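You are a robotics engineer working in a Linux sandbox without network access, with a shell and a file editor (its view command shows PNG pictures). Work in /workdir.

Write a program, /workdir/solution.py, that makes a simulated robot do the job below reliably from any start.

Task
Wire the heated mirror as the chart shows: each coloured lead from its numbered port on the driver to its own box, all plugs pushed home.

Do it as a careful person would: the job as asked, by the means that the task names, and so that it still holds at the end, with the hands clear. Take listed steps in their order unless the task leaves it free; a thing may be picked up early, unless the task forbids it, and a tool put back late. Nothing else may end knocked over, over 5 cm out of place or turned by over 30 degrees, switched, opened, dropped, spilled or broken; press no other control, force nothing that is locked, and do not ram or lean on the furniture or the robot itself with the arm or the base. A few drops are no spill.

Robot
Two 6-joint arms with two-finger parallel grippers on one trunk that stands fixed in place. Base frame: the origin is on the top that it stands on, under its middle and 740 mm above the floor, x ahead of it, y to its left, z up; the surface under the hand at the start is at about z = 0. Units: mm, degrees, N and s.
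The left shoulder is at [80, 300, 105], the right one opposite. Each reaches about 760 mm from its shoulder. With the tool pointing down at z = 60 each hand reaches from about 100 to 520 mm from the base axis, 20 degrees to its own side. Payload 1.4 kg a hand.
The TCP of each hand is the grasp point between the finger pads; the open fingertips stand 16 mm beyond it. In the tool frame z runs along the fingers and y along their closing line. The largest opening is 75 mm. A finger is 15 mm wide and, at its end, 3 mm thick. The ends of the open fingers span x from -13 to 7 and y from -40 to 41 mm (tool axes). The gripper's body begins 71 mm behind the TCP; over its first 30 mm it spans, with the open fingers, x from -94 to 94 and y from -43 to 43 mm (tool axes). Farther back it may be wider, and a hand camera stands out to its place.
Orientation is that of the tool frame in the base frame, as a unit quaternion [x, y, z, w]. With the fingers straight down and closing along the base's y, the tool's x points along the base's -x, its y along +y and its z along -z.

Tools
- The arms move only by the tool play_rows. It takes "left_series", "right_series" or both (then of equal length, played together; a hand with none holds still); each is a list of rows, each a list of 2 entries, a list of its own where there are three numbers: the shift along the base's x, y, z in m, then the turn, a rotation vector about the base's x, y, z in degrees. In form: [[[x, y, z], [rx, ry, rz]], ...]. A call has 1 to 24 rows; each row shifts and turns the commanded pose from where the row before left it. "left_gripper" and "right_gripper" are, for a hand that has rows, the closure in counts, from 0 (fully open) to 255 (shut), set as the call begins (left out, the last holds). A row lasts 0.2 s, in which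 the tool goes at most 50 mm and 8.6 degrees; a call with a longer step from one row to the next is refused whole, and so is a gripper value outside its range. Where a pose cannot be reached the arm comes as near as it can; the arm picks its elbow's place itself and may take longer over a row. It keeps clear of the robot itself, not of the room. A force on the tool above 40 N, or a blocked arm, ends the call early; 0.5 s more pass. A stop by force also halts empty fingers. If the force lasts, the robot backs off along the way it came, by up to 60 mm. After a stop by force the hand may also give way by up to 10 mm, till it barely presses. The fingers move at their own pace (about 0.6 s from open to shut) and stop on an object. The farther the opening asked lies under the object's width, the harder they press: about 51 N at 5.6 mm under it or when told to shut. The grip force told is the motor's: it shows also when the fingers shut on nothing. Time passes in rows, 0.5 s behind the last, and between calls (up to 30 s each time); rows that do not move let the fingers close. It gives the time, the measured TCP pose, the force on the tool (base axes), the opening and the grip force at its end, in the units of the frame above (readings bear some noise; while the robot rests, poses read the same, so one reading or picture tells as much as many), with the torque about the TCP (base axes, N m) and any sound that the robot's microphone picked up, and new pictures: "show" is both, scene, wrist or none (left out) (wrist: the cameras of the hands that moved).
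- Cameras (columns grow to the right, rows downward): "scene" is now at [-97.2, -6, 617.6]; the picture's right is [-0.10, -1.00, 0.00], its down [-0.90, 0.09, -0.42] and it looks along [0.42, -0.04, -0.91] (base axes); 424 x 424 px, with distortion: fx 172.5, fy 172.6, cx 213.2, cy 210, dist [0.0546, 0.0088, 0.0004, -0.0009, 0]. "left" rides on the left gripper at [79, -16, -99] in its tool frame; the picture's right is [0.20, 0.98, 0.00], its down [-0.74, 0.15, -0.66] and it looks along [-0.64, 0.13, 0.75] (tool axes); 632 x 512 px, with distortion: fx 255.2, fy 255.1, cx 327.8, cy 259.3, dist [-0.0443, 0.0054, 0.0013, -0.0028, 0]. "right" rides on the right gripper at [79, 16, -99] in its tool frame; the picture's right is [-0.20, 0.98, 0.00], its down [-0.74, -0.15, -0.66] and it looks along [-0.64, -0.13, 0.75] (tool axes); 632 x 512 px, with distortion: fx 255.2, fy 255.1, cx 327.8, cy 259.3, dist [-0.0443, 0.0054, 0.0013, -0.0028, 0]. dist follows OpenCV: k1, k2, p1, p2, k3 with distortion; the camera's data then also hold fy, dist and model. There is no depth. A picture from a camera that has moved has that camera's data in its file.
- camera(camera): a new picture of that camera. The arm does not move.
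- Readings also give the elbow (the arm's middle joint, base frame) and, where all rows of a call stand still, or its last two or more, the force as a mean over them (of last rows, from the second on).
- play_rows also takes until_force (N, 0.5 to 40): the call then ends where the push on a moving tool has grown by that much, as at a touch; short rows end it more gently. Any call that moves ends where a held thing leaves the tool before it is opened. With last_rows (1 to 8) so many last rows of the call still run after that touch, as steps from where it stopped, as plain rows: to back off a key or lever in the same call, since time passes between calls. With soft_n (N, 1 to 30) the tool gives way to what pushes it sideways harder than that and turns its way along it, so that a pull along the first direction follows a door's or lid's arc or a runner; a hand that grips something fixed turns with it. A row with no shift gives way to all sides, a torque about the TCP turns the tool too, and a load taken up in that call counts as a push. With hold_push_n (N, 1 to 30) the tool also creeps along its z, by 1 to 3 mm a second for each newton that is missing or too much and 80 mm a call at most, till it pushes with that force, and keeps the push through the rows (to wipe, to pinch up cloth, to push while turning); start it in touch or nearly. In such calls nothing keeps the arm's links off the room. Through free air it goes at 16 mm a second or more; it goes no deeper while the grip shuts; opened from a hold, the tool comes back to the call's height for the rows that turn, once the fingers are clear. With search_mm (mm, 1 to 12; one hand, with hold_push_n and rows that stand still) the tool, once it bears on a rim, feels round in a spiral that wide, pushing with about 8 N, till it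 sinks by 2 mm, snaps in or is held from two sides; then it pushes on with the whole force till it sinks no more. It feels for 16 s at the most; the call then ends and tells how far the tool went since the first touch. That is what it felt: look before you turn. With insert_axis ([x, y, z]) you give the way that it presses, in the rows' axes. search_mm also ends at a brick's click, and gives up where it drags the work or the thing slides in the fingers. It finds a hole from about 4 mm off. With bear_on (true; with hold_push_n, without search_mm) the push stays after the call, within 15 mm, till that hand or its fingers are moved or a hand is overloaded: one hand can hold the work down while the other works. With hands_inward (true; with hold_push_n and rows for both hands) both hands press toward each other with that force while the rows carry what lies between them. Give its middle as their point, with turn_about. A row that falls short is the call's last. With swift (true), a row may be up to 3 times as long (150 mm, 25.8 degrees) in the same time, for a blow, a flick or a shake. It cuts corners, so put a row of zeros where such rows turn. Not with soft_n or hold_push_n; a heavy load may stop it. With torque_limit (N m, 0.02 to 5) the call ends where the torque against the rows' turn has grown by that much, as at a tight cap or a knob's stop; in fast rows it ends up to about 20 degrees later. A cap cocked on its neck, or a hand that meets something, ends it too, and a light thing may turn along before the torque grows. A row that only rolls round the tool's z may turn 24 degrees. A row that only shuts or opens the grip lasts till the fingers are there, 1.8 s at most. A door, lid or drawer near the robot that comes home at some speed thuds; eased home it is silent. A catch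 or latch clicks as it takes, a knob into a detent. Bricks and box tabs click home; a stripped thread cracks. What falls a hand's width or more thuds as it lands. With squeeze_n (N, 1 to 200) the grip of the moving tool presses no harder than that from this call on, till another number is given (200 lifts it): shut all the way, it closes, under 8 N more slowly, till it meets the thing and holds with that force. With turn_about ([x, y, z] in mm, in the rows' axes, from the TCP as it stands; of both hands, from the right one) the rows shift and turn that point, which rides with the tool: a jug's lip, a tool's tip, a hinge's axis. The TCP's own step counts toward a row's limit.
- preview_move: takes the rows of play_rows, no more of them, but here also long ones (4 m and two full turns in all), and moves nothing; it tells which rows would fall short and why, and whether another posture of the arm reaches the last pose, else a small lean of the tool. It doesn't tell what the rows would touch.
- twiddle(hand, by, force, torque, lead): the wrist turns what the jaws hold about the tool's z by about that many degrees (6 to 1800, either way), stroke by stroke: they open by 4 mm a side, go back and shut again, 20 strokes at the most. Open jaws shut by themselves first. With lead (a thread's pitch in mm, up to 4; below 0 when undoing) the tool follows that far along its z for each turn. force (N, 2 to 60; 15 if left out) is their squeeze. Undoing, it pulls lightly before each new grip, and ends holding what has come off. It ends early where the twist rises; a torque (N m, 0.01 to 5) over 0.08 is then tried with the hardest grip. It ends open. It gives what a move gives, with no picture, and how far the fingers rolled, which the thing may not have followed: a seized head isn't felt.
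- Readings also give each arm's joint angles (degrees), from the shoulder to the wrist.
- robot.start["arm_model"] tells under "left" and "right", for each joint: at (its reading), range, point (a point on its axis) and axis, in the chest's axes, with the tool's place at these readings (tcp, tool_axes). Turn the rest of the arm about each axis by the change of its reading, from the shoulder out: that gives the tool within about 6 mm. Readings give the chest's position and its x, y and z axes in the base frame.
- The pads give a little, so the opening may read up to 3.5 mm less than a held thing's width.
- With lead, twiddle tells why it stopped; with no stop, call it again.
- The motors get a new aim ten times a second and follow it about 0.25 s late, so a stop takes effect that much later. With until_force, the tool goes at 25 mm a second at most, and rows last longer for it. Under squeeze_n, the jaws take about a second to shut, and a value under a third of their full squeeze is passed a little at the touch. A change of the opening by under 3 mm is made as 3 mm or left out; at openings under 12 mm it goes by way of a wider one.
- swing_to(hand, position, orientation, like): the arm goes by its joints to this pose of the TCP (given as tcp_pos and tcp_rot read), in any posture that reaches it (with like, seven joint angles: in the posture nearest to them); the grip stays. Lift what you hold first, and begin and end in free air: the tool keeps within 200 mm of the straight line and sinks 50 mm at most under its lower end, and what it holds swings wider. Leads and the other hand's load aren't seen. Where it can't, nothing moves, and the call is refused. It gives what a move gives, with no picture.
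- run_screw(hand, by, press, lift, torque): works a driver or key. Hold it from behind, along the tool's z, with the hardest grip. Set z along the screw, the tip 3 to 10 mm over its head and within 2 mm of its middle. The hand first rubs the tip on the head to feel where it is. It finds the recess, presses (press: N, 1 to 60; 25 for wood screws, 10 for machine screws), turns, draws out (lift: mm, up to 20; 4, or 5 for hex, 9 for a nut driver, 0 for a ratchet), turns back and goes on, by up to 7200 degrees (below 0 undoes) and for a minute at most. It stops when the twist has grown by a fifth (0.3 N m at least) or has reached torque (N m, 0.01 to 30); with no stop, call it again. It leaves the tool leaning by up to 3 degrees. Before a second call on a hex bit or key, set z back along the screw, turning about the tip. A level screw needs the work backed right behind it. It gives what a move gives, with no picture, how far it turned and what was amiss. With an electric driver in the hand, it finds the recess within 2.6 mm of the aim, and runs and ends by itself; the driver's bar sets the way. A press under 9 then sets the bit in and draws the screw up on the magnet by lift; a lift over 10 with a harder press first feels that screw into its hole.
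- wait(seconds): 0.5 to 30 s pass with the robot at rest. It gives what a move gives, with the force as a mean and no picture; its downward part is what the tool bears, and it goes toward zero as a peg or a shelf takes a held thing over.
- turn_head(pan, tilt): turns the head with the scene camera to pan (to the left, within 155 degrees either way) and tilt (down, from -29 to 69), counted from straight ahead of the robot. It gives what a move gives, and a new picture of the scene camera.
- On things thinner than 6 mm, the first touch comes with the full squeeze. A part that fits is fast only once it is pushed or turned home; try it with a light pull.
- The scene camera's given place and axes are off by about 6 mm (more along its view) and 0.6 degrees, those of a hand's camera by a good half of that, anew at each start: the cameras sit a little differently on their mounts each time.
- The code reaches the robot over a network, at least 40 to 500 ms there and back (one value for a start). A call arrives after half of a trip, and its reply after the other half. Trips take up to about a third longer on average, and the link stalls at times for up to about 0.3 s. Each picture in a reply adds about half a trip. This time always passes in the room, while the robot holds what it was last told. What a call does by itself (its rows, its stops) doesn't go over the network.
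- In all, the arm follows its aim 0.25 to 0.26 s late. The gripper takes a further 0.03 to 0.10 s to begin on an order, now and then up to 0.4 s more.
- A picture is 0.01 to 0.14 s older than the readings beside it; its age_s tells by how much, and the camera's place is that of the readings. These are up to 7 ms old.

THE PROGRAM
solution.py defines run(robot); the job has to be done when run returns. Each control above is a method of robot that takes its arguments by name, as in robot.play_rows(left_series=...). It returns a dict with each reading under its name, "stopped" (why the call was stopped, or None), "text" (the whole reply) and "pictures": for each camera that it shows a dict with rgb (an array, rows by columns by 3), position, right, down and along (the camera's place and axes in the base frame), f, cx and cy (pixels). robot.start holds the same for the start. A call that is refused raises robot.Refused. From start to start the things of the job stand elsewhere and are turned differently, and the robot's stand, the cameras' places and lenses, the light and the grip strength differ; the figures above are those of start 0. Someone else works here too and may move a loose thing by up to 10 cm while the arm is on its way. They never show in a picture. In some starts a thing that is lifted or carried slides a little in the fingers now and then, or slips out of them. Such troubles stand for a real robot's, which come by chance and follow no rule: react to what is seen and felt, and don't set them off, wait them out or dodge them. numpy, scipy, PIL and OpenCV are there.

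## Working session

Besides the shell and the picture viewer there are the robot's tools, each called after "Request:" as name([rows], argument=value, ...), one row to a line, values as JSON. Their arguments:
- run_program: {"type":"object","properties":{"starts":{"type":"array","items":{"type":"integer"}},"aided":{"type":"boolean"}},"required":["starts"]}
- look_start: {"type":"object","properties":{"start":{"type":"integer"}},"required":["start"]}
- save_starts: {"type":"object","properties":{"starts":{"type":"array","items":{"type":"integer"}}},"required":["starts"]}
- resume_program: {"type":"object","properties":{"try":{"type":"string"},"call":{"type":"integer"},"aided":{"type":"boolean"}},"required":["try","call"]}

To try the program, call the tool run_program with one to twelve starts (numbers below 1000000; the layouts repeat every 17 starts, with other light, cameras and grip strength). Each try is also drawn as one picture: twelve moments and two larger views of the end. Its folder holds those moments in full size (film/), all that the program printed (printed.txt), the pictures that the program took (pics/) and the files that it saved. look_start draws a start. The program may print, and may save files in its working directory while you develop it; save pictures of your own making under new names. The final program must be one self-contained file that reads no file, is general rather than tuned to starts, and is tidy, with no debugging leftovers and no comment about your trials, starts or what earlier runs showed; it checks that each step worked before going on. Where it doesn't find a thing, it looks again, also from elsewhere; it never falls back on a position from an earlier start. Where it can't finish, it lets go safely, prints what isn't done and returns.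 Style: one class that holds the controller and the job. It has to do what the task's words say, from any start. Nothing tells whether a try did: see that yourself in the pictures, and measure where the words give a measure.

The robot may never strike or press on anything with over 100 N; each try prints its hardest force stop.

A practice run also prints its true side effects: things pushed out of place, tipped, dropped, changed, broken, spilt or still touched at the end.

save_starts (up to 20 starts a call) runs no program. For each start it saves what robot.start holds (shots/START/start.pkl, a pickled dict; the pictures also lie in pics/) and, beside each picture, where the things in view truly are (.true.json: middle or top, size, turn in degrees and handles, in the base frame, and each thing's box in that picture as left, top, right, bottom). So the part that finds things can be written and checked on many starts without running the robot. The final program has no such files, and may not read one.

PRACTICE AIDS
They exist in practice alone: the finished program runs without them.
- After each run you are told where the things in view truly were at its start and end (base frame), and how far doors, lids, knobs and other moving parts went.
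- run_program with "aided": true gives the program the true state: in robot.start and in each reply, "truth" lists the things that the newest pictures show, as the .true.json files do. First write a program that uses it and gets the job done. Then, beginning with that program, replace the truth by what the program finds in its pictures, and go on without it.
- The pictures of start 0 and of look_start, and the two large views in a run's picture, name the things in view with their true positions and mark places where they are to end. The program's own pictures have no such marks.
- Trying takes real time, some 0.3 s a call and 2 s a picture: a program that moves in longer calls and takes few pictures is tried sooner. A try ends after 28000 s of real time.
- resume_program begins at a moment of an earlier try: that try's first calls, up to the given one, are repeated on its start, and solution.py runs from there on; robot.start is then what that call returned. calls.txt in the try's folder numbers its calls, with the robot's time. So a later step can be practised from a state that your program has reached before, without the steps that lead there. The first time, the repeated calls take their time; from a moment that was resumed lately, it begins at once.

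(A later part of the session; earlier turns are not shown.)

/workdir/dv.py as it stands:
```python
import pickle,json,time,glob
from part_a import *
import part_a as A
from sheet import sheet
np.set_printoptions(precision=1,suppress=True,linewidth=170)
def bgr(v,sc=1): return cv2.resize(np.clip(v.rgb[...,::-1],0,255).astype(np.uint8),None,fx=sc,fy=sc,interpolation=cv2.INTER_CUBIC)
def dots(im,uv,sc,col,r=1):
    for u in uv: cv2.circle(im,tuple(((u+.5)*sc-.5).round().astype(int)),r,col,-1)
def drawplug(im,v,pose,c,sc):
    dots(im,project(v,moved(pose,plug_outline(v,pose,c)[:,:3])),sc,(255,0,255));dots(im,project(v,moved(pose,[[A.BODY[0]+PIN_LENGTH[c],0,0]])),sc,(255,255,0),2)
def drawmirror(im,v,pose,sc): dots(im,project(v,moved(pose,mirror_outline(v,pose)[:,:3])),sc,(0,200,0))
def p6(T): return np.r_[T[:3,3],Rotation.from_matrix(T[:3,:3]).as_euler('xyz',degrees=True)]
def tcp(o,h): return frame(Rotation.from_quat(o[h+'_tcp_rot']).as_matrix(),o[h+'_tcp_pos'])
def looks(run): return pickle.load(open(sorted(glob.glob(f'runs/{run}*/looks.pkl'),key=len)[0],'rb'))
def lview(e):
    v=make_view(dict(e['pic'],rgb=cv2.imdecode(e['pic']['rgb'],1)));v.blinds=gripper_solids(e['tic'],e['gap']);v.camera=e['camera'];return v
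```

```bash
cd /workdir && ls && cat part_a.py
```

```text
ba.py
ba0.pkl
ba1.pkl
ba2.pkl
body.pkl
cam.py
dev.py
devbase.py
dv.py
e1.py
e2.py
e3.py
e4.py
e5.py
e6.py
e7.py
e8.py
kin.py
mirrors.pkl
mk.sh
old_a.py
old_b.py
part_a.py
part_a_old.py
part_b.py
pics
poses0.pkl
reg.py
runs
sheet.py
shots
show.py
solution.py
start0
t1.py
t10.py
t11.py
t12.py
t13.py
t14.py
t15.py
t16.py
t17.py
t18.py
t19.py
t2.py
t20.py
t21.py
t22.py
t23.py
t24.py
t25.py
t26.py
t27.py
t28.py
t29.py
t3.py
t30.py
t31.py
t32.py
t33.py
t34.py
t4.py
t5.py
t6.py
t7.py
t8.py
t9.py
tr.sh
v
views12.pkl
"""Wires the heated mirror as its chart shows.

Each plug is carried onto the mirror, laid down and taken again until a hand holds it the right way round
for its socket. The hand's camera then measures the mirror and the held plug and steers the pin into the hole.
Units: mm, degrees, N. Poses are 4 x 4 matrices.
"""
from collections import Counter
from itertools import product
from types import SimpleNamespace

import cv2
import numpy as np
from numpy.linalg import inv, norm
from scipy.optimize import linear_sum_assignment
from scipy.sparse.csgraph import connected_components, dijkstra
from scipy.spatial import ConvexHull, cKDTree
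from scipy.spatial.transform import Rotation

# The mirror in its own frame: origin on the table under its middle, x toward the driver, z up.
GLASS_Z, BOX_TOP, BOARD_Z = 12.0, 53.0, 8.0
GLASS_HALF = (139.0, 199.0)
PAD = (-110.0, 20.0, 100.0)
TRACE_FIRST, TRACE_PITCH, TRACE_WIDTH, TRACE_TURN = 6.7, 12.97, 3.75, 87.85
BOXES = np.array([[[77.8, -90, GLASS_Z], [123.5, 90, 53]],
                  [[80, 132, GLASS_Z], [116, 178, 53]], [[80, -178, GLASS_Z], [116, -132, 53]],
                  [[-107, 129.5, GLASS_Z], [-63, 179, 53]], [[-107, -179, GLASS_Z], [-63, -129.5, 53]]])
SOCKET_Z = 33.0
# Mouth (x, y), heading of a pin going in, radius of the hole.
SOCKETS = {'1': (77.8, 63, 0, 2.9), '2': (77.8, 21, 0, 2.0), '3': (77.8, -21, 0, 2.9), '4': (77.8, -63, 0, 2.9),
           'LAMP A': (80, 155, 0, 2.9), 'LAMP B': (80, -155, 0, 2.9),
           'HEATER': (-85, 129.5, 90, 2.9), 'SENSOR': (-85, -129.5, -90, 2.0)}

# A plug in its own frame: origin in the middle of its body, x along the pin.
BODY = np.array([14.0, 6.5, 6.5])
PIN_LENGTH = {'yellow': 9.5, 'red': 9.5, 'green': 9.5, 'blue': 13.5}
COLOURS = tuple(PIN_LENGTH)


def frame(rotation=None, place=(0, 0, 0)):
    pose = np.eye(4)
    if rotation is not None:
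        pose[:3, :3] = rotation
    pose[:3, 3] = place
    return pose


def shifted(x=0.0, y=0.0, z=0.0):
    return frame(None, (x, y, z))


def turned(x=0.0, y=0.0, z=0.0):
    """The turn with this rotation vector."""
    return frame(cv2.Rodrigues(np.radians([x, y, z]).astype(float))[0])


def spun(axis, angles):
    """Turns about the x (0), y (1) or z (2) axis, for one angle or a stack of them."""
    first, second = (axis + 1) % 3, (axis + 2) % 3
    poses = np.tile(np.eye(4), (*np.shape(angles), 1, 1))
    poses[..., first, first] = poses[..., second, second] = np.cos(np.radians(angles))
    poses[..., second, first] = np.sin(np.radians(angles))
    poses[..., first, second] = -poses[..., second, first]
    return poses


def flat_pose(x, y, z, heading):
    return shifted(x, y, z) @ turned(z=heading)


def turn_of(pose):
    return Rotation.from_matrix(pose[:3, :3]).as_rotvec(degrees=True)


def heading_of(vector):
    return np.degrees(np.arctan2(vector[1], vector[0]))


def wrapped(angle):
    return (angle + 180) % 360 - 180


def moved(pose, points):
    return np.asarray(points, float) @ pose[:3, :3].T + pose[:3, 3]


def points_of(poses, points):
    """Points given in each of a stack of poses."""
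    return np.einsum('...ij,kj->...ki', poses[..., :3, :3], np.array(points, float)) + poses[..., None, :3, 3]


def unrolled(pose):
    """The pose turned about its x axis till its y axis lies level."""
    return flat_pose(*pose[:3, 3], heading_of(pose[:, 0])) @ turned(y=-np.degrees(np.arcsin(pose[2, 0])))


def socket_pose(name):
    x, y, heading, _ = SOCKETS[name]
    return flat_pose(x, y, SOCKET_Z, heading)


def box_corners(low, high):
    return np.array(list(product(*zip(low, high))), float)


def hidden(solids, points, eye):
    """Which points the convex solids, each given by its faces' equations, hide from eye."""
    covered = np.zeros(len(points), bool)
    for faces in solids:
        outside, rate = points @ faces[:, :3].T + faces[:, 3], (eye - points) @ faces[:, :3].T
        crossing = -outside / np.where(np.abs(rate) < 1e-9, 1e-9, rate)
        enter, leave = np.where(rate < 0, crossing, 0).max(1), np.where(rate < 0, 1, crossing).min(1)
        covered |= leave > np.maximum(enter, 0)
    return covered


# ---------------------------------------------------------------- arms

SIDES = {'left': 1, 'right': -1}
UPPER_ARM, FOREARM, FOREARM_BEND, WRIST_LINK = 264.0, 252.2, 13.76, 74.0
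WRIST_TO_TCP = np.array([44.0, 0.0, 166.2])
JOINT_STIFFNESS = np.array([70.0, 70, 70, 11.5, 11.5, 11.5])  # N m per radian
JOINT_LIMITS = np.array([[-130, -80, 35, -88, -80, -118], [130, 110, 170, 88, 80, 118]])
# The room that the robot keeps round its hand, as balls in the tool's frame: x, y, z, radius.
HAND_BALLS = np.array([(0, 0, -10, 25), (-20, 0, -90, 50)] + [(x, side * y, z, radius) for x, y, z, radius in (
    (8, 42, 34, 12), (-50, 67, -54, 12), (-110, 46, -90, 15), (9, 56, -76, 14), (90, 33, -91, 14), (-84, 77, -156, 18))
    for side in (1, -1)], float)
BALL_RADII = np.r_[HAND_BALLS[:, 3], 37, 40, 30, 30, 35, 80]
BASE_RADIUS = 60.0


def arm_base(hand):
    return np.array([60.0, 300.0 * SIDES[hand], 105.0])


def links_of(hand, joints):
    """The poses of the elbow, the wrist and the tool, for one set of joint angles or a stack of them."""
    heading, shoulder, bend, pitch, swing, roll = np.moveaxis(joints, -1, 0)
    elbow = shifted(*arm_base(hand)) @ spun(2, heading) @ shifted(20) @ spun(1, shoulder) @ shifted(z=UPPER_ARM)
    wrist = elbow @ spun(1, bend - FOREARM_BEND) @ shifted(z=FOREARM) @ spun(1, pitch + FOREARM_BEND - 90)
    tool = wrist @ shifted(WRIST_LINK) @ spun(2, swing) @ spun(0, -roll) @ spun(1, 90) @ shifted(*WRIST_TO_TCP)
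    return elbow, wrist, tool


def tool_pose(hand, joints):
    return links_of(hand, joints)[2]


def joints_for(hand, poses):
    """The inverse of tool_pose, for one pose or a stack of them."""
    axes = np.moveaxis(poses[..., :3, :3], (-2, -1), (0, 1))
    x, y, z = np.moveaxis(poses[..., :3, 3] - poses[..., :3, :3] @ WRIST_TO_TCP - arm_base(hand), -1, 0)
    heading = np.arctan2(y, x)
    out = np.cos(heading) * axes[0] + np.sin(heading) * axes[1]
    across = np.cos(heading) * axes[1] - np.sin(heading) * axes[0]
    swing, dip = np.arcsin(np.clip(across[2], -1, 1)), np.arctan2(-axes[2, 2], out[2])
    along = np.cos(dip) * out[1] - np.sin(dip) * axes[2, 1]
    roll = np.arctan2(-np.sin(dip) * out[1] - np.cos(dip) * axes[2, 1],
                      np.cos(swing) * across[1] - np.sin(swing) * along)
    reach, rise = np.hypot(x, y) - 20 - WRIST_LINK * np.cos(dip), z + WRIST_LINK * np.sin(dip)
    span = np.hypot(reach, rise)
    lift = np.arccos(np.clip((UPPER_ARM ** 2 + span ** 2 - FOREARM ** 2) / (2 * UPPER_ARM * span), -1, 1))
    bend = np.arccos(np.clip((span ** 2 - UPPER_ARM ** 2 - FOREARM ** 2) / (2 * UPPER_ARM * FOREARM), -1, 1))
    shoulder, elbow = np.arctan2(reach, rise) - lift, bend + np.radians(FOREARM_BEND)
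    return np.degrees(np.stack([heading, shoulder, elbow, dip - shoulder - elbow + np.pi / 2, swing, roll], -1))


def loaded(hand, joints, point, force):
    """The joints' aims at which the soft arm stays as it is and puts a pure force on a point of the tool."""
    nudged = joints[..., None, :] + np.r_[np.zeros((1, 6)), np.eye(6) / 10]
    places = points_of(tool_pose(hand, nudged), [point])[..., 0, :]
    levers = (places[..., 1:, :] - places[..., :1, :]) / np.radians(0.1) / 1000
    return joints + np.degrees((levers * force[..., None, :]).sum(-1) / JOINT_STIFFNESS)


def room_in(joints):
    """How many degrees each joint keeps from its limits."""
    return np.minimum(joints - JOINT_LIMITS[0], JOINT_LIMITS[1] - joints)


def arm_balls(hand, joints):
    """The centres of the balls round the hand and the forearm. BALL_RADII go with them."""
    elbow, wrist, tool = links_of(hand, joints)
    forearm = np.linspace(wrist[..., :3, 3], elbow[..., :3, 3], 5, axis=-2)
    return np.concatenate([points_of(tool, HAND_BALLS[:, :3]), points_of(wrist, [(37, 0, 0)]), forearm], -2)


def base_clearance(hand, tools):
    """How far the hand keeps from its own arm's base at these poses."""
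    balls = points_of(tools, HAND_BALLS[:, :3]) - arm_base(hand)
    balls[..., 2] = np.maximum(balls[..., 2], 0)
    return (norm(balls, axis=-1) - HAND_BALLS[:, 3]).min(-1) - BASE_RADIUS


# ---------------------------------------------------------------- pictures

def make_view(picture):
    """A picture with its lens and its read pose, white-balanced."""
    rgb = cv2.GaussianBlur(picture['rgb'].astype(np.float32), (0, 0), 0.6) + 4
    some = rgb[::4, ::4].reshape(-1, 3)
    some = some[(some[:, 1] > 70) & (some.max(1) < 245)]
    chroma = np.log(some / some[:, 1:2])
    grey = np.array([0.08, 0, -0.12])
    for width in (0.16, 0.1):
        near = norm(chroma - grey, axis=1) < width
        if near.sum() > 200:
            grey = np.median(chroma[near], axis=0)
    axes = Rotation.from_matrix(np.array([picture['right'], picture['down'], picture['along']]).T).as_matrix()
    return SimpleNamespace(rgb=rgb / np.exp(grey).astype(np.float32), pose=frame(axes, picture['position']),
                           f=np.array([picture['f'], picture.get('fy', picture['f'])]),
                           c=np.array([picture['cx'], picture['cy']]),
                           dist=np.array(picture.get('dist', np.zeros(5)), float), masks={}, blinds=[])


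def project(view, points):
    """Pixels of points given in the camera's frame."""
    depth = np.maximum(points[..., 2], 1e-3)
    x, y = points[..., 0] / depth, points[..., 1] / depth
    r = np.minimum(x * x + y * y, 5)
    k1, k2, p1, p2, k3 = view.dist
    gain = 1 + r * (k1 + r * (k2 + r * k3))
    bent = [x * gain + 2 * p1 * x * y + p2 * (r + 2 * x * x), y * gain + p1 * (r + 2 * y * y) + 2 * p2 * x * y]
    return np.clip(np.stack(bent, -1) * view.f + view.c, -3000, 3000)


def rays_of(view, camera, pixels):
    matrix = np.array([[view.f[0], 0, view.c[0]], [0, view.f[1], view.c[1]], [0, 0, 1]])
    flat = cv2.undistortPoints(np.array(pixels, float).reshape(-1, 1, 2), matrix, view.dist).reshape(-1, 2)
    return np.c_[flat, np.ones(len(flat))] @ camera[:3, :3].T


def on_plane(view, camera, pixels, height):
    """Where the rays of these pixels meet a level plane; nan for rays that do not go down."""
    rays = rays_of(view, camera, pixels)
    drop = np.where(rays[:, 2] < -0.15, rays[:, 2], np.nan)
    return camera[:3, 3] + rays * ((height - camera[2, 3]) / drop)[:, None]


def sample(image, pixels, outside=0.0):
    pixels = np.asarray(pixels, np.float32)
    grid = pixels if pixels.ndim == 3 else pixels[None]
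    values = cv2.remap(image, grid[..., 0], grid[..., 1], cv2.INTER_LINEAR, borderValue=(outside,) * 3)
    return values if pixels.ndim == 3 else values[0]


def colour_mask(view, colour):
    """How much each pixel has a lead's colour, 0 to 1. Grey, wood and copper give 0."""
    if colour not in view.masks:
        a, b = np.log(view.rgb[..., 0] / view.rgb[..., 1]), np.log(view.rgb[..., 2] / view.rgb[..., 1])
        off_wood = 0.8 * a + 0.6 * b
        amount = {'red': np.minimum(off_wood / 0.7, (0.35 - b) / 0.2),
                  'green': np.minimum(-a / 0.55, (0.15 - b) / 0.45),
                  'yellow': np.minimum(-off_wood / 0.38, (a + 0.25) / 0.25),
                  'blue': np.minimum(b / 0.45, (0.1 - a) / 0.35)}[colour]
        lit = np.clip((view.rgb.max(2) - 22) / 20, 0, 1)
        view.masks[colour] = np.clip((amount - 0.15) / 0.7, 0, 1) * lit
    return view.masks[colour]


def colour_strength(view, colour):
    """A lead's colour as a linear mix of the channels, so that its edges lie true whatever is behind them."""
    mix = {'red': (0.46, -1, 0.54), 'blue': (-0.4, -0.6, 1)}.get(colour, (-0.46, 1, -0.54))
    return np.maximum(view.rgb @ np.array(mix, np.float32), 0)


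# ---------------------------------------------------------------- fitting outlines to pictures
# An outline has a row for each edge sample: point, direction of the edge, direction in which the image
# rises across it, and the image's channel.

def edge_samples(start, end, rising, channel, count):
    start, end = np.array(start, float), np.array(end, float)
    along = (end - start) / norm(end - start)
    return [[*(start + part * (end - start)), *along, *rising, channel] for part in (np.arange(count) + 0.5) / count]


def rounded_box_outline(low, high, fillet, eye, spacing):
    """The silhouette of a box with rounded edges as seen from eye."""
    low, high = np.array(low) + fillet, np.array(high) - fillet
    parts = []
    for axis in range(3):
        first, second = (axis + 1) % 3, (axis + 2) % 3
        count = int(np.ceil((high[axis] - low[axis]) / spacing))
        for a, b in ((-1, -1), (-1, 1), (1, -1), (1, 1)):
            points = np.zeros((count, 3))
            points[:, axis] = low[axis] + (np.arange(count) + 0.5) / count * (high[axis] - low[axis])
            points[:, first], points[:, second] = (high if a > 0 else low)[first], (high if b > 0 else low)[second]
            out = np.zeros(3)
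            out[first], out[second] = eye[second] - points[0, second], points[0, first] - eye[first]
            out *= np.sign(out[first] * a + out[second] * b) / (norm(out) + 1e-9)
            if min(out[first] * a, out[second] * b) > 0:
                parts.append(np.c_[points + fillet * out, np.tile([*np.eye(3)[axis], *-out, 0], (count, 1))])
    return np.concatenate(parts) if parts else np.zeros((0, 10))


def find_edges(view, image, outline, pose, reach):
    """Seeks each sample's edge within reach pixels. Gives the points, their pixels, normals and weights."""
    seen = moved(pose, outline[:, :3])
    pixels = project(view, seen)
    along = project(view, seen + outline[:, 3:6] @ pose[:3, :3].T) - pixels
    rising = project(view, seen + outline[:, 6:9] @ pose[:3, :3].T) - pixels
    normals = along[:, ::-1] * [-1, 1] / (norm(along, axis=1)[:, None] + 1e-9)
    spread = (normals * rising).sum(1)
    inside = ((pixels > 4) & (pixels < np.array(image.shape[1::-1]) - 5)).all(1)
    use = inside & (seen[:, 2] > 30) & (np.abs(spread) > 0.12)
    if not use.any():
        return np.zeros((0, 3)), np.zeros((0, 2)), np.zeros((0, 2)), np.zeros(0)
    pixels, normals = pixels[use], normals[use] * np.sign(spread[use])[:, None]
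    steps = np.arange(-reach - 1.5, reach + 1.6, 0.5)
    rows = np.arange(len(pixels))
    profile = sample(image, pixels[:, None] + steps[None, :, None] * normals[:, None])
    if profile.ndim == 3:
        profile = profile[rows, :, outline[use, 9].astype(int)]
< truncated lines 385-438 >
... parts + [GRIPPER_BODY]]


def fit_fingers(view, guess, gap):
    """Fits the tool's pose in its camera's frame to the open fingers."""
    rows = []
    for side in (1, -1):
        points = (FINGER_OUTLINE + [0, gap / 2, 0]) * [1, side, 1]
        risings = [(-1, -side, 0.3)] * 3 + [(0, 0, 1)] + [(0, side, 0.2)] * 4
        for start, end, rising, count in zip(points, points[1:], risings, (10, 10, 5, 3, 3, 8, 6, 10)):
            rows += edge_samples(start, end, rising, 0, count)
    image, doubt = 0.7 * np.log(view.rgb.max(2) + 10), np.array([4, 4, 4, 0.35, 0.35, 0.35])
    fits = [fit_outline(view, image, np.array(rows), guess @ shifted(*offset), (9, 6, 4, 3, 2), doubt, guess)
            for offset in np.r_[np.zeros((1, 3)), 4 * np.eye(3), -4 * np.eye(3)]]
    return max(fits, key=lambda fit: fit.good)


# ---------------------------------------------------------------- the mirror

def mirror_markings():
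    """The pad's border and traces, the holes and the glass's rim. Channel 0 is brightness, 1 is orangeness."""
    near, far, half = PAD
    z, w = GLASS_Z, TRACE_WIDTH / 2
    rows = edge_samples((far, -half, z), (far, half, z), (-1, 0, 0), 0, 30)
    rows += edge_samples((near, -half, z), (near, half, z), (1, 0, 0), 0, 30)
    for side in (1, -1):
        rows += edge_samples((near, side * half, z), (far, side * half, z), (0, -side, 0), 0, 26)
        rim_x, rim_y = side * GLASS_HALF[0], side * GLASS_HALF[1]
        rows += edge_samples((rim_x, -190, z), (rim_x, 190, z), (side, 0, 0), 1, 20)
        rows += edge_samples((-130, rim_y, z + 2), (130, rim_y, z + 2), (0, side, 0), 1, 14)
        for index in range(9):
            x = TRACE_FIRST - index * TRACE_PITCH
            rows += edge_samples((x + side * w, -82, z), (x + side * w, 82, z), (-side, 0, 0), 1, 12)
            y = TRACE_TURN * (1 if index % 2 else -1) + side * w
            if index < 8:
                rows += edge_samples((x - 3, y, z), (x - TRACE_PITCH + 3, y, z), (0, -side, 0), 1, 2)
    for name, (_, _, _, radius) in SOCKETS.items():
        pose = socket_pose(name)
        for angle in np.arange(8) * np.pi / 4:
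            out = pose[:3, :3] @ [0, np.cos(angle), np.sin(angle)]
            rows.append([*(pose[:3, 3] + radius * out), *np.cross(pose[:3, 0], out), *out, 0])
    return np.array(rows)


MARKINGS = mirror_markings()
BOX_SOLIDS = [ConvexHull(box_corners(low + 1.2, high - 1.2)).equations for low, high in BOXES]


def mirror_outline(view, pose):
    eye = inv(pose)[:3, 3]
    boxes = np.concatenate([rounded_box_outline(low - [0, 0, 8], high, 3.0, eye, 12) for low, high in BOXES])
    outline = np.r_[MARKINGS, boxes[boxes[:, 2] > GLASS_Z + 3]]
    points = outline[:, :3]
    return outline[~hidden(BOX_SOLIDS, points, eye) & ~hidden(view.blinds, moved(pose, points), np.zeros(3))]


def mirror_image(view):
    red, blue = view.rgb[..., 0], view.rgb[..., 2]
    return np.dstack([np.log(view.rgb.mean(2) + 4), 2.5 * (red - blue) / (red + blue + 8)])


def fit_mirror(view, guess, spread):
    """Fits the mirror's pose in the camera's frame, sought up to spread mm round the guess."""
    image, outline, doubt = mirror_image(view), mirror_outline(view, guess), np.array([25, 25, 15, 5, 5, 5])
    offsets = np.arange(-spread, spread + 0.1, 6.5)
    starts = [guess @ shifted(x, y) for x in offsets for y in offsets if x or y]
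    rough = [fit_outline(view, image, outline[::2], start, (8, 5, 3), doubt) for start in starts]
    starts = [guess] + [fit.pose for fit in sorted(rough, key=lambda fit: -fit.good)[:3]]
    fits = [fit_outline(view, image, outline, start, (6, 4, 3, 2), doubt) for start in starts]
    pose = max(fits, key=lambda fit: fit.good).pose
    return fit_outline(view, image, mirror_outline(view, pose), pose, (2, 1.5), doubt)


def spot_mirror(view):
    """The mirror's rough pose in the base frame, from a wide picture, and how well it matches, up to 1."""
    step = 5.0
    x, y = np.meshgrid(np.arange(-150, 760, step), np.arange(-760, 760, step), indexing='ij')
    rgb = sample(view.rgb, project(view, moved(inv(view.pose), np.dstack([x, y, np.full_like(x, GLASS_Z + 5)]))), 90)
    wood = np.clip((rgb[..., 0] - rgb[..., 2]) / (0.25 * (rgb[..., 0] + rgb[..., 2])), 0, 1)
    light = rgb.mean(2) / np.median(rgb.mean(2)[wood > 0.7])
    seen = np.dstack([wood, np.clip(light, 0.6, 1.3) * (1 - wood) + wood]).astype(np.float32)
    offsets = np.arange(-280, 281, step)
    grid = np.dstack([*np.meshgrid(offsets, offsets, indexing='ij'), np.zeros((len(offsets),) * 2)])
    best = (0.0, None)
    for heading in range(-60, 61, 3):
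        u, v, _ = np.moveaxis(moved(turned(z=-heading), grid), -1, 0)
        glass = (np.abs(u) < GLASS_HALF[0]) & (np.abs(v) < GLASS_HALF[1])
        white = (u > PAD[0]) & (u < PAD[1]) & (np.abs(v) < PAD[2])
        for low, high in BOXES:
            white |= (u > low[0]) & (u < high[0] + 20) & (v > low[1]) & (v < high[1])
        near = (np.abs(u) < GLASS_HALF[0] + 30) & (np.abs(v) < GLASS_HALF[1] + 30)
        template = np.dstack([~glass, np.where(white, 1.3, np.where(glass, 0.6, 1.0))]).astype(np.float32)
        template = (template - template[near].mean(0)) * near[..., None]
        match = cv2.matchTemplate(seen, template, cv2.TM_CCORR) / (template ** 2).sum()
        _, score, _, (column, row) = cv2.minMaxLoc(match)
        if score > best[0]:
            best = (score, np.array([x[row, 0] + 280, y[0, column] + 280, heading]))
    return best[1], best[0]


# ---------------------------------------------------------------- plugs

BODY_CORNERS = box_corners(0.4 - BODY, BODY - 0.4)
ROUND = np.array([[0, np.cos(angle), np.sin(angle)] for angle in np.arange(8) * np.pi / 4])


def taper(start, end, start_radius, end_radius):
    return np.r_[ROUND * start_radius + [start, 0, 0], ROUND * end_radius + [end, 0, 0]]


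TAIL = taper(-BODY[0], -BODY[0] - 20, 3.6, 1.9)


def covered(view, pose, solid, pixels, margin):
    """Which pixels lie within margin of a convex solid's picture."""
    hull = cv2.convexHull(project(view, moved(pose, solid)).astype(np.float32))
    return np.array([cv2.pointPolygonTest(hull, (float(u), float(v)), True) > -margin for u, v in pixels], bool)


def plug_outline(view, pose, colour):
    """The silhouette of a plug's body but for what its tail, its pin or the gripper covers."""
    outline = rounded_box_outline(0.45 - BODY, BODY - 0.45, 1.2, inv(pose)[:3, 3], 1.5)
    pixels = project(view, moved(pose, outline[:, :3]))
    unseen = covered(view, pose, TAIL, pixels, 1.0) | hidden(view.blinds, moved(pose, outline[:, :3]), np.zeros(3))
    if inv(pose)[0, 3] > BODY[0]:
        unseen |= covered(view, pose, taper(BODY[0], BODY[0] + PIN_LENGTH[colour], 2.7, 2.7), pixels, 1.0)
    return outline[~unseen]


def fit_plug(view, colour, guess, doubt, reaches=(5, 4, 3, 2, 1.5)):
    """Fits a plug's pose in the camera's frame."""
    strength = colour_strength(view, colour)
    level = np.median(sample(strength, project(view, moved(guess, BODY_CORNERS * 0.4))))
    image = 0.4 * np.minimum(strength / max(level, 12), 1.5)
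    doubt = np.array(doubt, float)
    rough = fit_outline(view, image, plug_outline(view, guess, colour), guess, reaches[:-2], doubt).pose
    return fit_outline(view, image, plug_outline(view, rough, colour), rough, reaches[-2:], doubt, guess)


def plug_likeness(view, colour, pose, slack):
    """How well a plug's shape at this pose matches the colour mask, and the best shift of it in pixels."""
    solids = [project(view, moved(pose, solid)) for solid in (BODY_CORNERS, TAIL)]
    pin = project(view, moved(pose, taper(BODY[0] + 2, BODY[0] + 12, 3, 3)))
    low = np.floor(np.concatenate(solids + [pin]).min(0)) - 4
    size = (np.ceil(np.concatenate(solids + [pin]).max(0)) + 4 - low).astype(int)
    if size.max() > 260:
        return -1.0, np.zeros(2)

    def drawn(points):
        corners = cv2.convexHull(np.round((points - low) * 8).astype(np.int32))
        return cv2.fillConvexPoly(np.zeros(size[::-1], np.uint8), corners, 255, cv2.LINE_8, 3) > 0

    body, tail = drawn(solids[0]), drawn(solids[1])
    shape = body | tail
    rim = (cv2.dilate(body.astype(np.uint8), np.ones((7, 7))) > 0) | drawn(pin)
    template = (shape - 0.6 * (rim & ~shape)).astype(np.float32)
    patch = cv2.warpAffine(colour_mask(view, colour), np.array([[1, 0, slack - low[0]], [0, 1, slack - low[1]]]),
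                           tuple(int(side) + 2 * slack for side in size))
    match = cv2.matchTemplate(patch, template, cv2.TM_CCORR)
    _, best, _, place = cv2.minMaxLoc(match)
    return (2 * best - shape.sum()) / body.sum(), np.array(place) - slack


def fit_lying(view, colour, guess, ground, doubt):
    """Fits a plug that rests on the ground, where its cord may have tipped it. Poses are in the base frame."""
    eye, pose = view.camera[:3, 3], guess
    for _ in range(3):
        height = ground + BODY[2] + BODY[0] * abs(pose[2, 0])
        pose = frame(unrolled(pose)[:3, :3], eye + (pose[:3, 3] - eye) * (height - eye[2]) / (pose[2, 3] - eye[2]))
        fit = fit_plug(view, colour, inv(view.camera) @ pose, (8, 8, doubt, 2, 6, 15))
        pose = view.camera @ fit.pose
    return SimpleNamespace(pose=unrolled(pose), share=fit.share, likeness=plug_likeness(view, colour, fit.pose, 1)[0])


def find_plugs(view, colour, grounds):
    """The plugs of a colour that lie in view, best first.

    grounds(view, pixel) lists the heights of what may be under a plug there, each with how far it may be off.
    """
    camera, mask = view.camera, colour_mask(view, colour)
    depth = cv2.GaussianBlur(cv2.distanceTransform((mask > 0.5).astype(np.uint8), cv2.DIST_L2, 5), (0, 0), 1.0)
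    rows, columns = np.nonzero((depth >= cv2.dilate(depth, np.ones((5, 5)))) & (depth > 1.8))
    if not len(rows):
        return []
    peaks = np.c_[columns, rows].astype(float)
    places = on_plane(view, camera, peaks, GLASS_Z + 4)
    distances = norm(places - camera[:3, 3], axis=1)
    radii = depth[rows, columns] * moved(inv(camera), places)[:, 2] / view.f[0]
    order = [i for i in np.argsort(distances - 20 * radii) if 3.6 < radii[i] < 16 and distances[i] < 480]
    plugs, tried = [], []
    for index in order:
        if len(tried) >= 10 or any(norm(places[index] - other) < 12 for other in tried):
            continue
        tried.append(places[index])
        for ground, doubt in grounds(view, peaks[index]):
            place = on_plane(view, camera, peaks[index], ground + BODY[2])[0]
            slack = int(2 + 7 * view.f[0] / distances[index])
            tries = [(*plug_likeness(view, colour, inv(camera) @ flat_pose(*place, heading), slack), heading)
                     for heading in range(0, 360, 12)]
            likeness, offset, heading = max(tries, key=lambda item: item[0])
            if likeness > 0.05:
                place = on_plane(view, camera, peaks[index] + offset, ground + BODY[2])[0]
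                plugs.append(fit_lying(view, colour, flat_pose(*place, heading), ground, doubt))
    plugs = sorted((plug for plug in plugs if plug.share > 0.5 and plug.likeness > 0.4),
                   key=lambda plug: -plug.share - plug.likeness)
    return [plug for i, plug in enumerate(plugs) if not any(in_line(view, plug.pose, other.pose) for other in plugs[:i])]


def in_line(view, pose, other):
    """Whether two plugs' places are the same as seen from the camera."""
    eye = view.camera[:3, 3]
    return norm(np.cross(other[:3, 3] - eye, pose[:3, 3] - eye)) < 13 * norm(pose[:3, 3] - eye)


def spot_plugs(view, colour):
    """Rough places of small blobs of a colour within the arms' reach, from a wide picture, best first."""
    mask = colour_mask(view, colour)
    blobs = cv2.GaussianBlur(mask, (0, 0), 1.3) - 1.5 * cv2.GaussianBlur(mask, (0, 0), 6)
    rows, columns = np.nonzero((blobs >= cv2.dilate(blobs, np.ones((5, 5)))) & (blobs > 0.08))
    order = np.argsort(-blobs[rows, columns])
    places = on_plane(view, view.pose, np.c_[columns, rows][order], 15) if len(order) else []
    return [place[:2] for place in places if -50 < place[0] < 470 and abs(place[1]) < 850]


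# ---------------------------------------------------------------- the chart
# It is drawn as a map of the mirror. Where the lines meet its labels, in port spacings to the right and down:

CHART_LABELS = {'LAMP A': (-3.8, 0), '1': (-1.5, 0), '2': (-0.5, 0), '3': (0.5, 0), '4': (1.5, 0), 'LAMP B': (3.8, 0),
                'HEATER': (-2.9, 4.3), 'SENSOR': (2.9, 4.3)}
LINE_TINTS = {'yellow': (0.24, -0.97), 'red': (1.0, 0.0), 'green': (-0.77, -0.64), 'blue': (-0.45, 0.89)}


def drawn_lines(view, colour):
    """The two end pixels of each thin line of a colour on a white ground, longest first."""
    ground = cv2.medianBlur(np.clip(view.rgb, 0, 255).astype(np.uint8), 11).astype(np.float32) + 1
    white = (ground.min(2) > 0.8 * ground.max(2)) & (ground.min(2) > 60)
    tint = cv2.GaussianBlur(np.log(view.rgb / ground), (0, 0), 0.7)
    tint, shade = tint[..., ::2] - tint[..., 1:2], -tint.min(2)
    amount = tint @ np.array(LINE_TINTS[colour])
    drawn = (amount > 0.05) & (amount > 0.85 * norm(tint, axis=2)) & (shade > 0.08) & (amount > 0.25 * shade)
    points = np.argwhere(drawn & white)[:, ::-1]
    if len(points) < 12:
        return []
    tree = cKDTree(points)
    graph = tree.sparse_distance_matrix(tree, 9.0).tocsr()
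    _, labels = connected_components(graph)
    lines = []
    for label in np.nonzero(np.bincount(labels) >= 20)[0]:
        ends = [np.argmax(labels == label)]
        for _ in range(2):
            lengths = np.where(labels == label, dijkstra(graph, indices=ends[-1]), 0)
            ends.append(lengths.argmax())
        lines.append((amount[points[labels == label, 1], points[labels == label, 0]].sum(), points[ends[1:]]))
    return [ends for _, ends in sorted(lines, key=lambda line: -line[0])[:5]]


def read_chart(view):
    """Each colour's port and box, or None if no four lines in the picture fit the chart's labels."""
    names = list(CHART_LABELS)
    anchors = np.c_[list(CHART_LABELS.values()), np.ones(8)]
    best, wiring = 0.22, None
    for lines in product(*(drawn_lines(view, colour) for colour in COLOURS)):
        rays = rays_of(view, view.pose, np.concatenate(lines))
        ends = -rays[:, 1:] / (rays @ [0.95, 0, -0.3])[:, None]
        order = np.argsort(ends[:, 1])
        order = np.r_[sorted(order[:6], key=lambda i: ends[i, 0]), sorted(order[6:], key=lambda i: ends[i, 0])]
        mapping = np.linalg.lstsq(np.c_[ends[order], np.ones(8)], anchors, rcond=None)[0]
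        miss = np.sqrt(((np.c_[ends[order], np.ones(8)] @ mapping - anchors) ** 2).sum(1).mean())
        joined = {colour: sorted(names[i] for i in np.nonzero(order // 2 == index)[0])
                  for index, colour in enumerate(COLOURS)}
        if miss < best and all(port.isdigit() and not box.isdigit() for port, box in joined.values()):
            best, wiring = miss, joined
    return wiring
```

```bash
cd /workdir && cat mk.sh && cat tr.sh && cat show.py
```

```text
#!/bin/bash
cat part_a.py part_b.py dev.py "$@" > solution.py
python3 -c "import ast;ast.parse(open('solution.py').read())"
#!/bin/bash
# tr.sh run from to : terse trace
awk -v a=${2:-0} -v b=${3:-9999} '$1>=a && $1<=b' runs/$1/trace.txt | grep -v "${4:- look \| plug \[\|ADVANCE}" | sed -E 's/\[ +/[/g; s/ +/ /g; s/ brace \[.*//; s/ \[\(.*//; s/\. / /g' | cut -c1-${W:-150}
# show.py run n1 n2 ... : hand pictures with fitted mirror drawn
import sys
from dv import *
ims=[];run=None
for a in sys.argv[1:]:
    if '_' in a: L=looks(a);continue
    e=min([e for e in L if e['hand']!='scene'],key=lambda e:abs(e['n']-int(a)));v=lview(e);im=bgr(v)
    drawmirror(im,v,inv(e['camera'])@e['mirror'],1)
    if e['held']: drawplug(im,v,e['tic']@e['held']['pose'],e['held']['colour'],1)
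    cv2.putText(im,'%d %s %s'%(e['n'],e['hand'],e['reg']),(5,20),0,.6,(255,0,255),2);ims.append(im[:400,40:600])
sheet(ims,min(len(ims),3),'v/a.png')
```

```bash
cd /workdir && sed -n 325,392p part_a.py
```

```text
    doubt is how far (three shifts, three turns, in the thing's axes) it may lie from anchor.
    Gives the pose, its covariance, the number of samples that fit and their share of those in view.
    """
    anchor = pose if anchor is None else anchor
    stiffness = 1 / np.r_[doubt[:3], np.radians(doubt[3:])] ** 2
    for reach in reaches:
        points, pixels, normals, weights = find_edges(view, image, outline, pose, reach)
        if len(points) < 6:
            return SimpleNamespace(pose=pose, covariance=np.diag(1 / stiffness), good=0.0, share=0.0)
        for _ in range(2):
            seen = moved(pose, points)
            miss = ((project(view, seen) - pixels) * normals).sum(1)
            scaled = normals * view.f / seen[:, 2:]
            pull = np.c_[scaled, -(scaled * seen[:, :2]).sum(1) / seen[:, 2]] @ pose[:3, :3]
            jacobian = np.c_[pull, np.cross(points, pull)]
            trust = weights / (1 + (miss / (0.5 * reach)) ** 2) ** 2 / (0.35 * reach) ** 2
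            off = inv(anchor) @ pose
            off = np.r_[off[:3, 3], cv2.Rodrigues(off[:3, :3])[0].ravel()]
            step = -np.linalg.solve(jacobian.T @ (jacobian * trust[:, None]) + np.diag(stiffness),
                                    jacobian.T @ (trust * miss) + stiffness * off)
            pose = pose @ frame(cv2.Rodrigues(step[3:])[0], step[:3])
    fitting = weights * np.exp(-0.5 * miss ** 2)
    return SimpleNamespace(pose=pose, covariance=inv(jacobian.T @ (jacobian * fitting[:, None]) + np.diag(stiffness)),
                           good=fitting.sum(), share=fitting.sum() / max(len(points), 12))


# ---------------------------------------------------------------- the gripper
# A finger in the tool's frame, with y counted outward from its pad.

FINGER_OUTLINE = np.array([(-29.8, 0.6, -15), (-17.1, -0.2, 0), (-7.4, 0, 11), (-4.3, 0, 14.1), (2.1, 0, 14.8),
                           (6.1, 2.5, 12.9), (6.4, 4.6, 0), (6.5, 6.8, -13), (6.9, 13.6, -30)])
FINGER_WAIST = [(-29, 0.2, -13), (-29, 7.5, -13), (10, 0.2, -13), (10, 7.5, -13)]
FINGER_PARTS = [np.array(FINGER_WAIST + [(-6, 0.2, 16.5), (-6, 3, 16.5), (6.5, 0.2, 16), (6.5, 3, 16)]),
                np.array(FINGER_WAIST + [(-50, 0.2, -60), (-50, 27, -60), (12, 0.2, -60), (12, 27, -60)])]
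GRIPPER_BODY = box_corners((-200, -46, -200), (12, 46, -64))
FINGERTIP = np.array([-1.0, 0.0, 16.0])


def gripper_solids(tool, gap):
    parts = [(part + [0, gap / 2, 0]) * [1, side, 1] for part in FINGER_PARTS for side in (1, -1)]
    return [ConvexHull(moved(tool, part)).equations for part in parts + [GRIPPER_BODY]]


def fit_fingers(view, guess, gap):
    """Fits the tool's pose in its camera's frame to the open fingers."""
    rows = []
    for side in (1, -1):
        points = (FINGER_OUTLINE + [0, gap / 2, 0]) * [1, side, 1]
        risings = [(-1, -side, 0.3)] * 3 + [(0, 0, 1)] + [(0, side, 0.2)] * 4
        for start, end, rising, count in zip(points, points[1:], risings, (10, 10, 5, 3, 3, 8, 6, 10)):
            rows += edge_samples(start, end, rising, 0, count)
    image, doubt = 0.7 * np.log(view.rgb.max(2) + 10), np.array([4, 4, 4, 0.35, 0.35, 0.35])
    fits = [fit_outline(view, image, np.array(rows), guess @ shifted(*offset), (9, 6, 4, 3, 2), doubt, guess)
            for offset in np.r_[np.zeros((1, 3)), 4 * np.eye(3), -4 * np.eye(3)]]
    return max(fits, key=lambda fit: fit.good)


# ---------------------------------------------------------------- the mirror

def mirror_markings():
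    """The pad's border and traces, the holes and the glass's rim. Channel 0 is brightness, 1 is orangeness."""
    near, far, half = PAD
    z, w = GLASS_Z, TRACE_WIDTH / 2
    rows = edge_samples((far, -half, z), (far, half, z), (-1, 0, 0), 0, 30)
    rows += edge_samples((near, -half, z), (near, half, z), (1, 0, 0), 0, 30)
    for side in (1, -1):
        rows += edge_samples((near, side * half, z), (far, side * half, z), (0, -side, 0), 0, 26)
        rim_x, rim_y = side * GLASS_HALF[0], side * GLASS_HALF[1]
```

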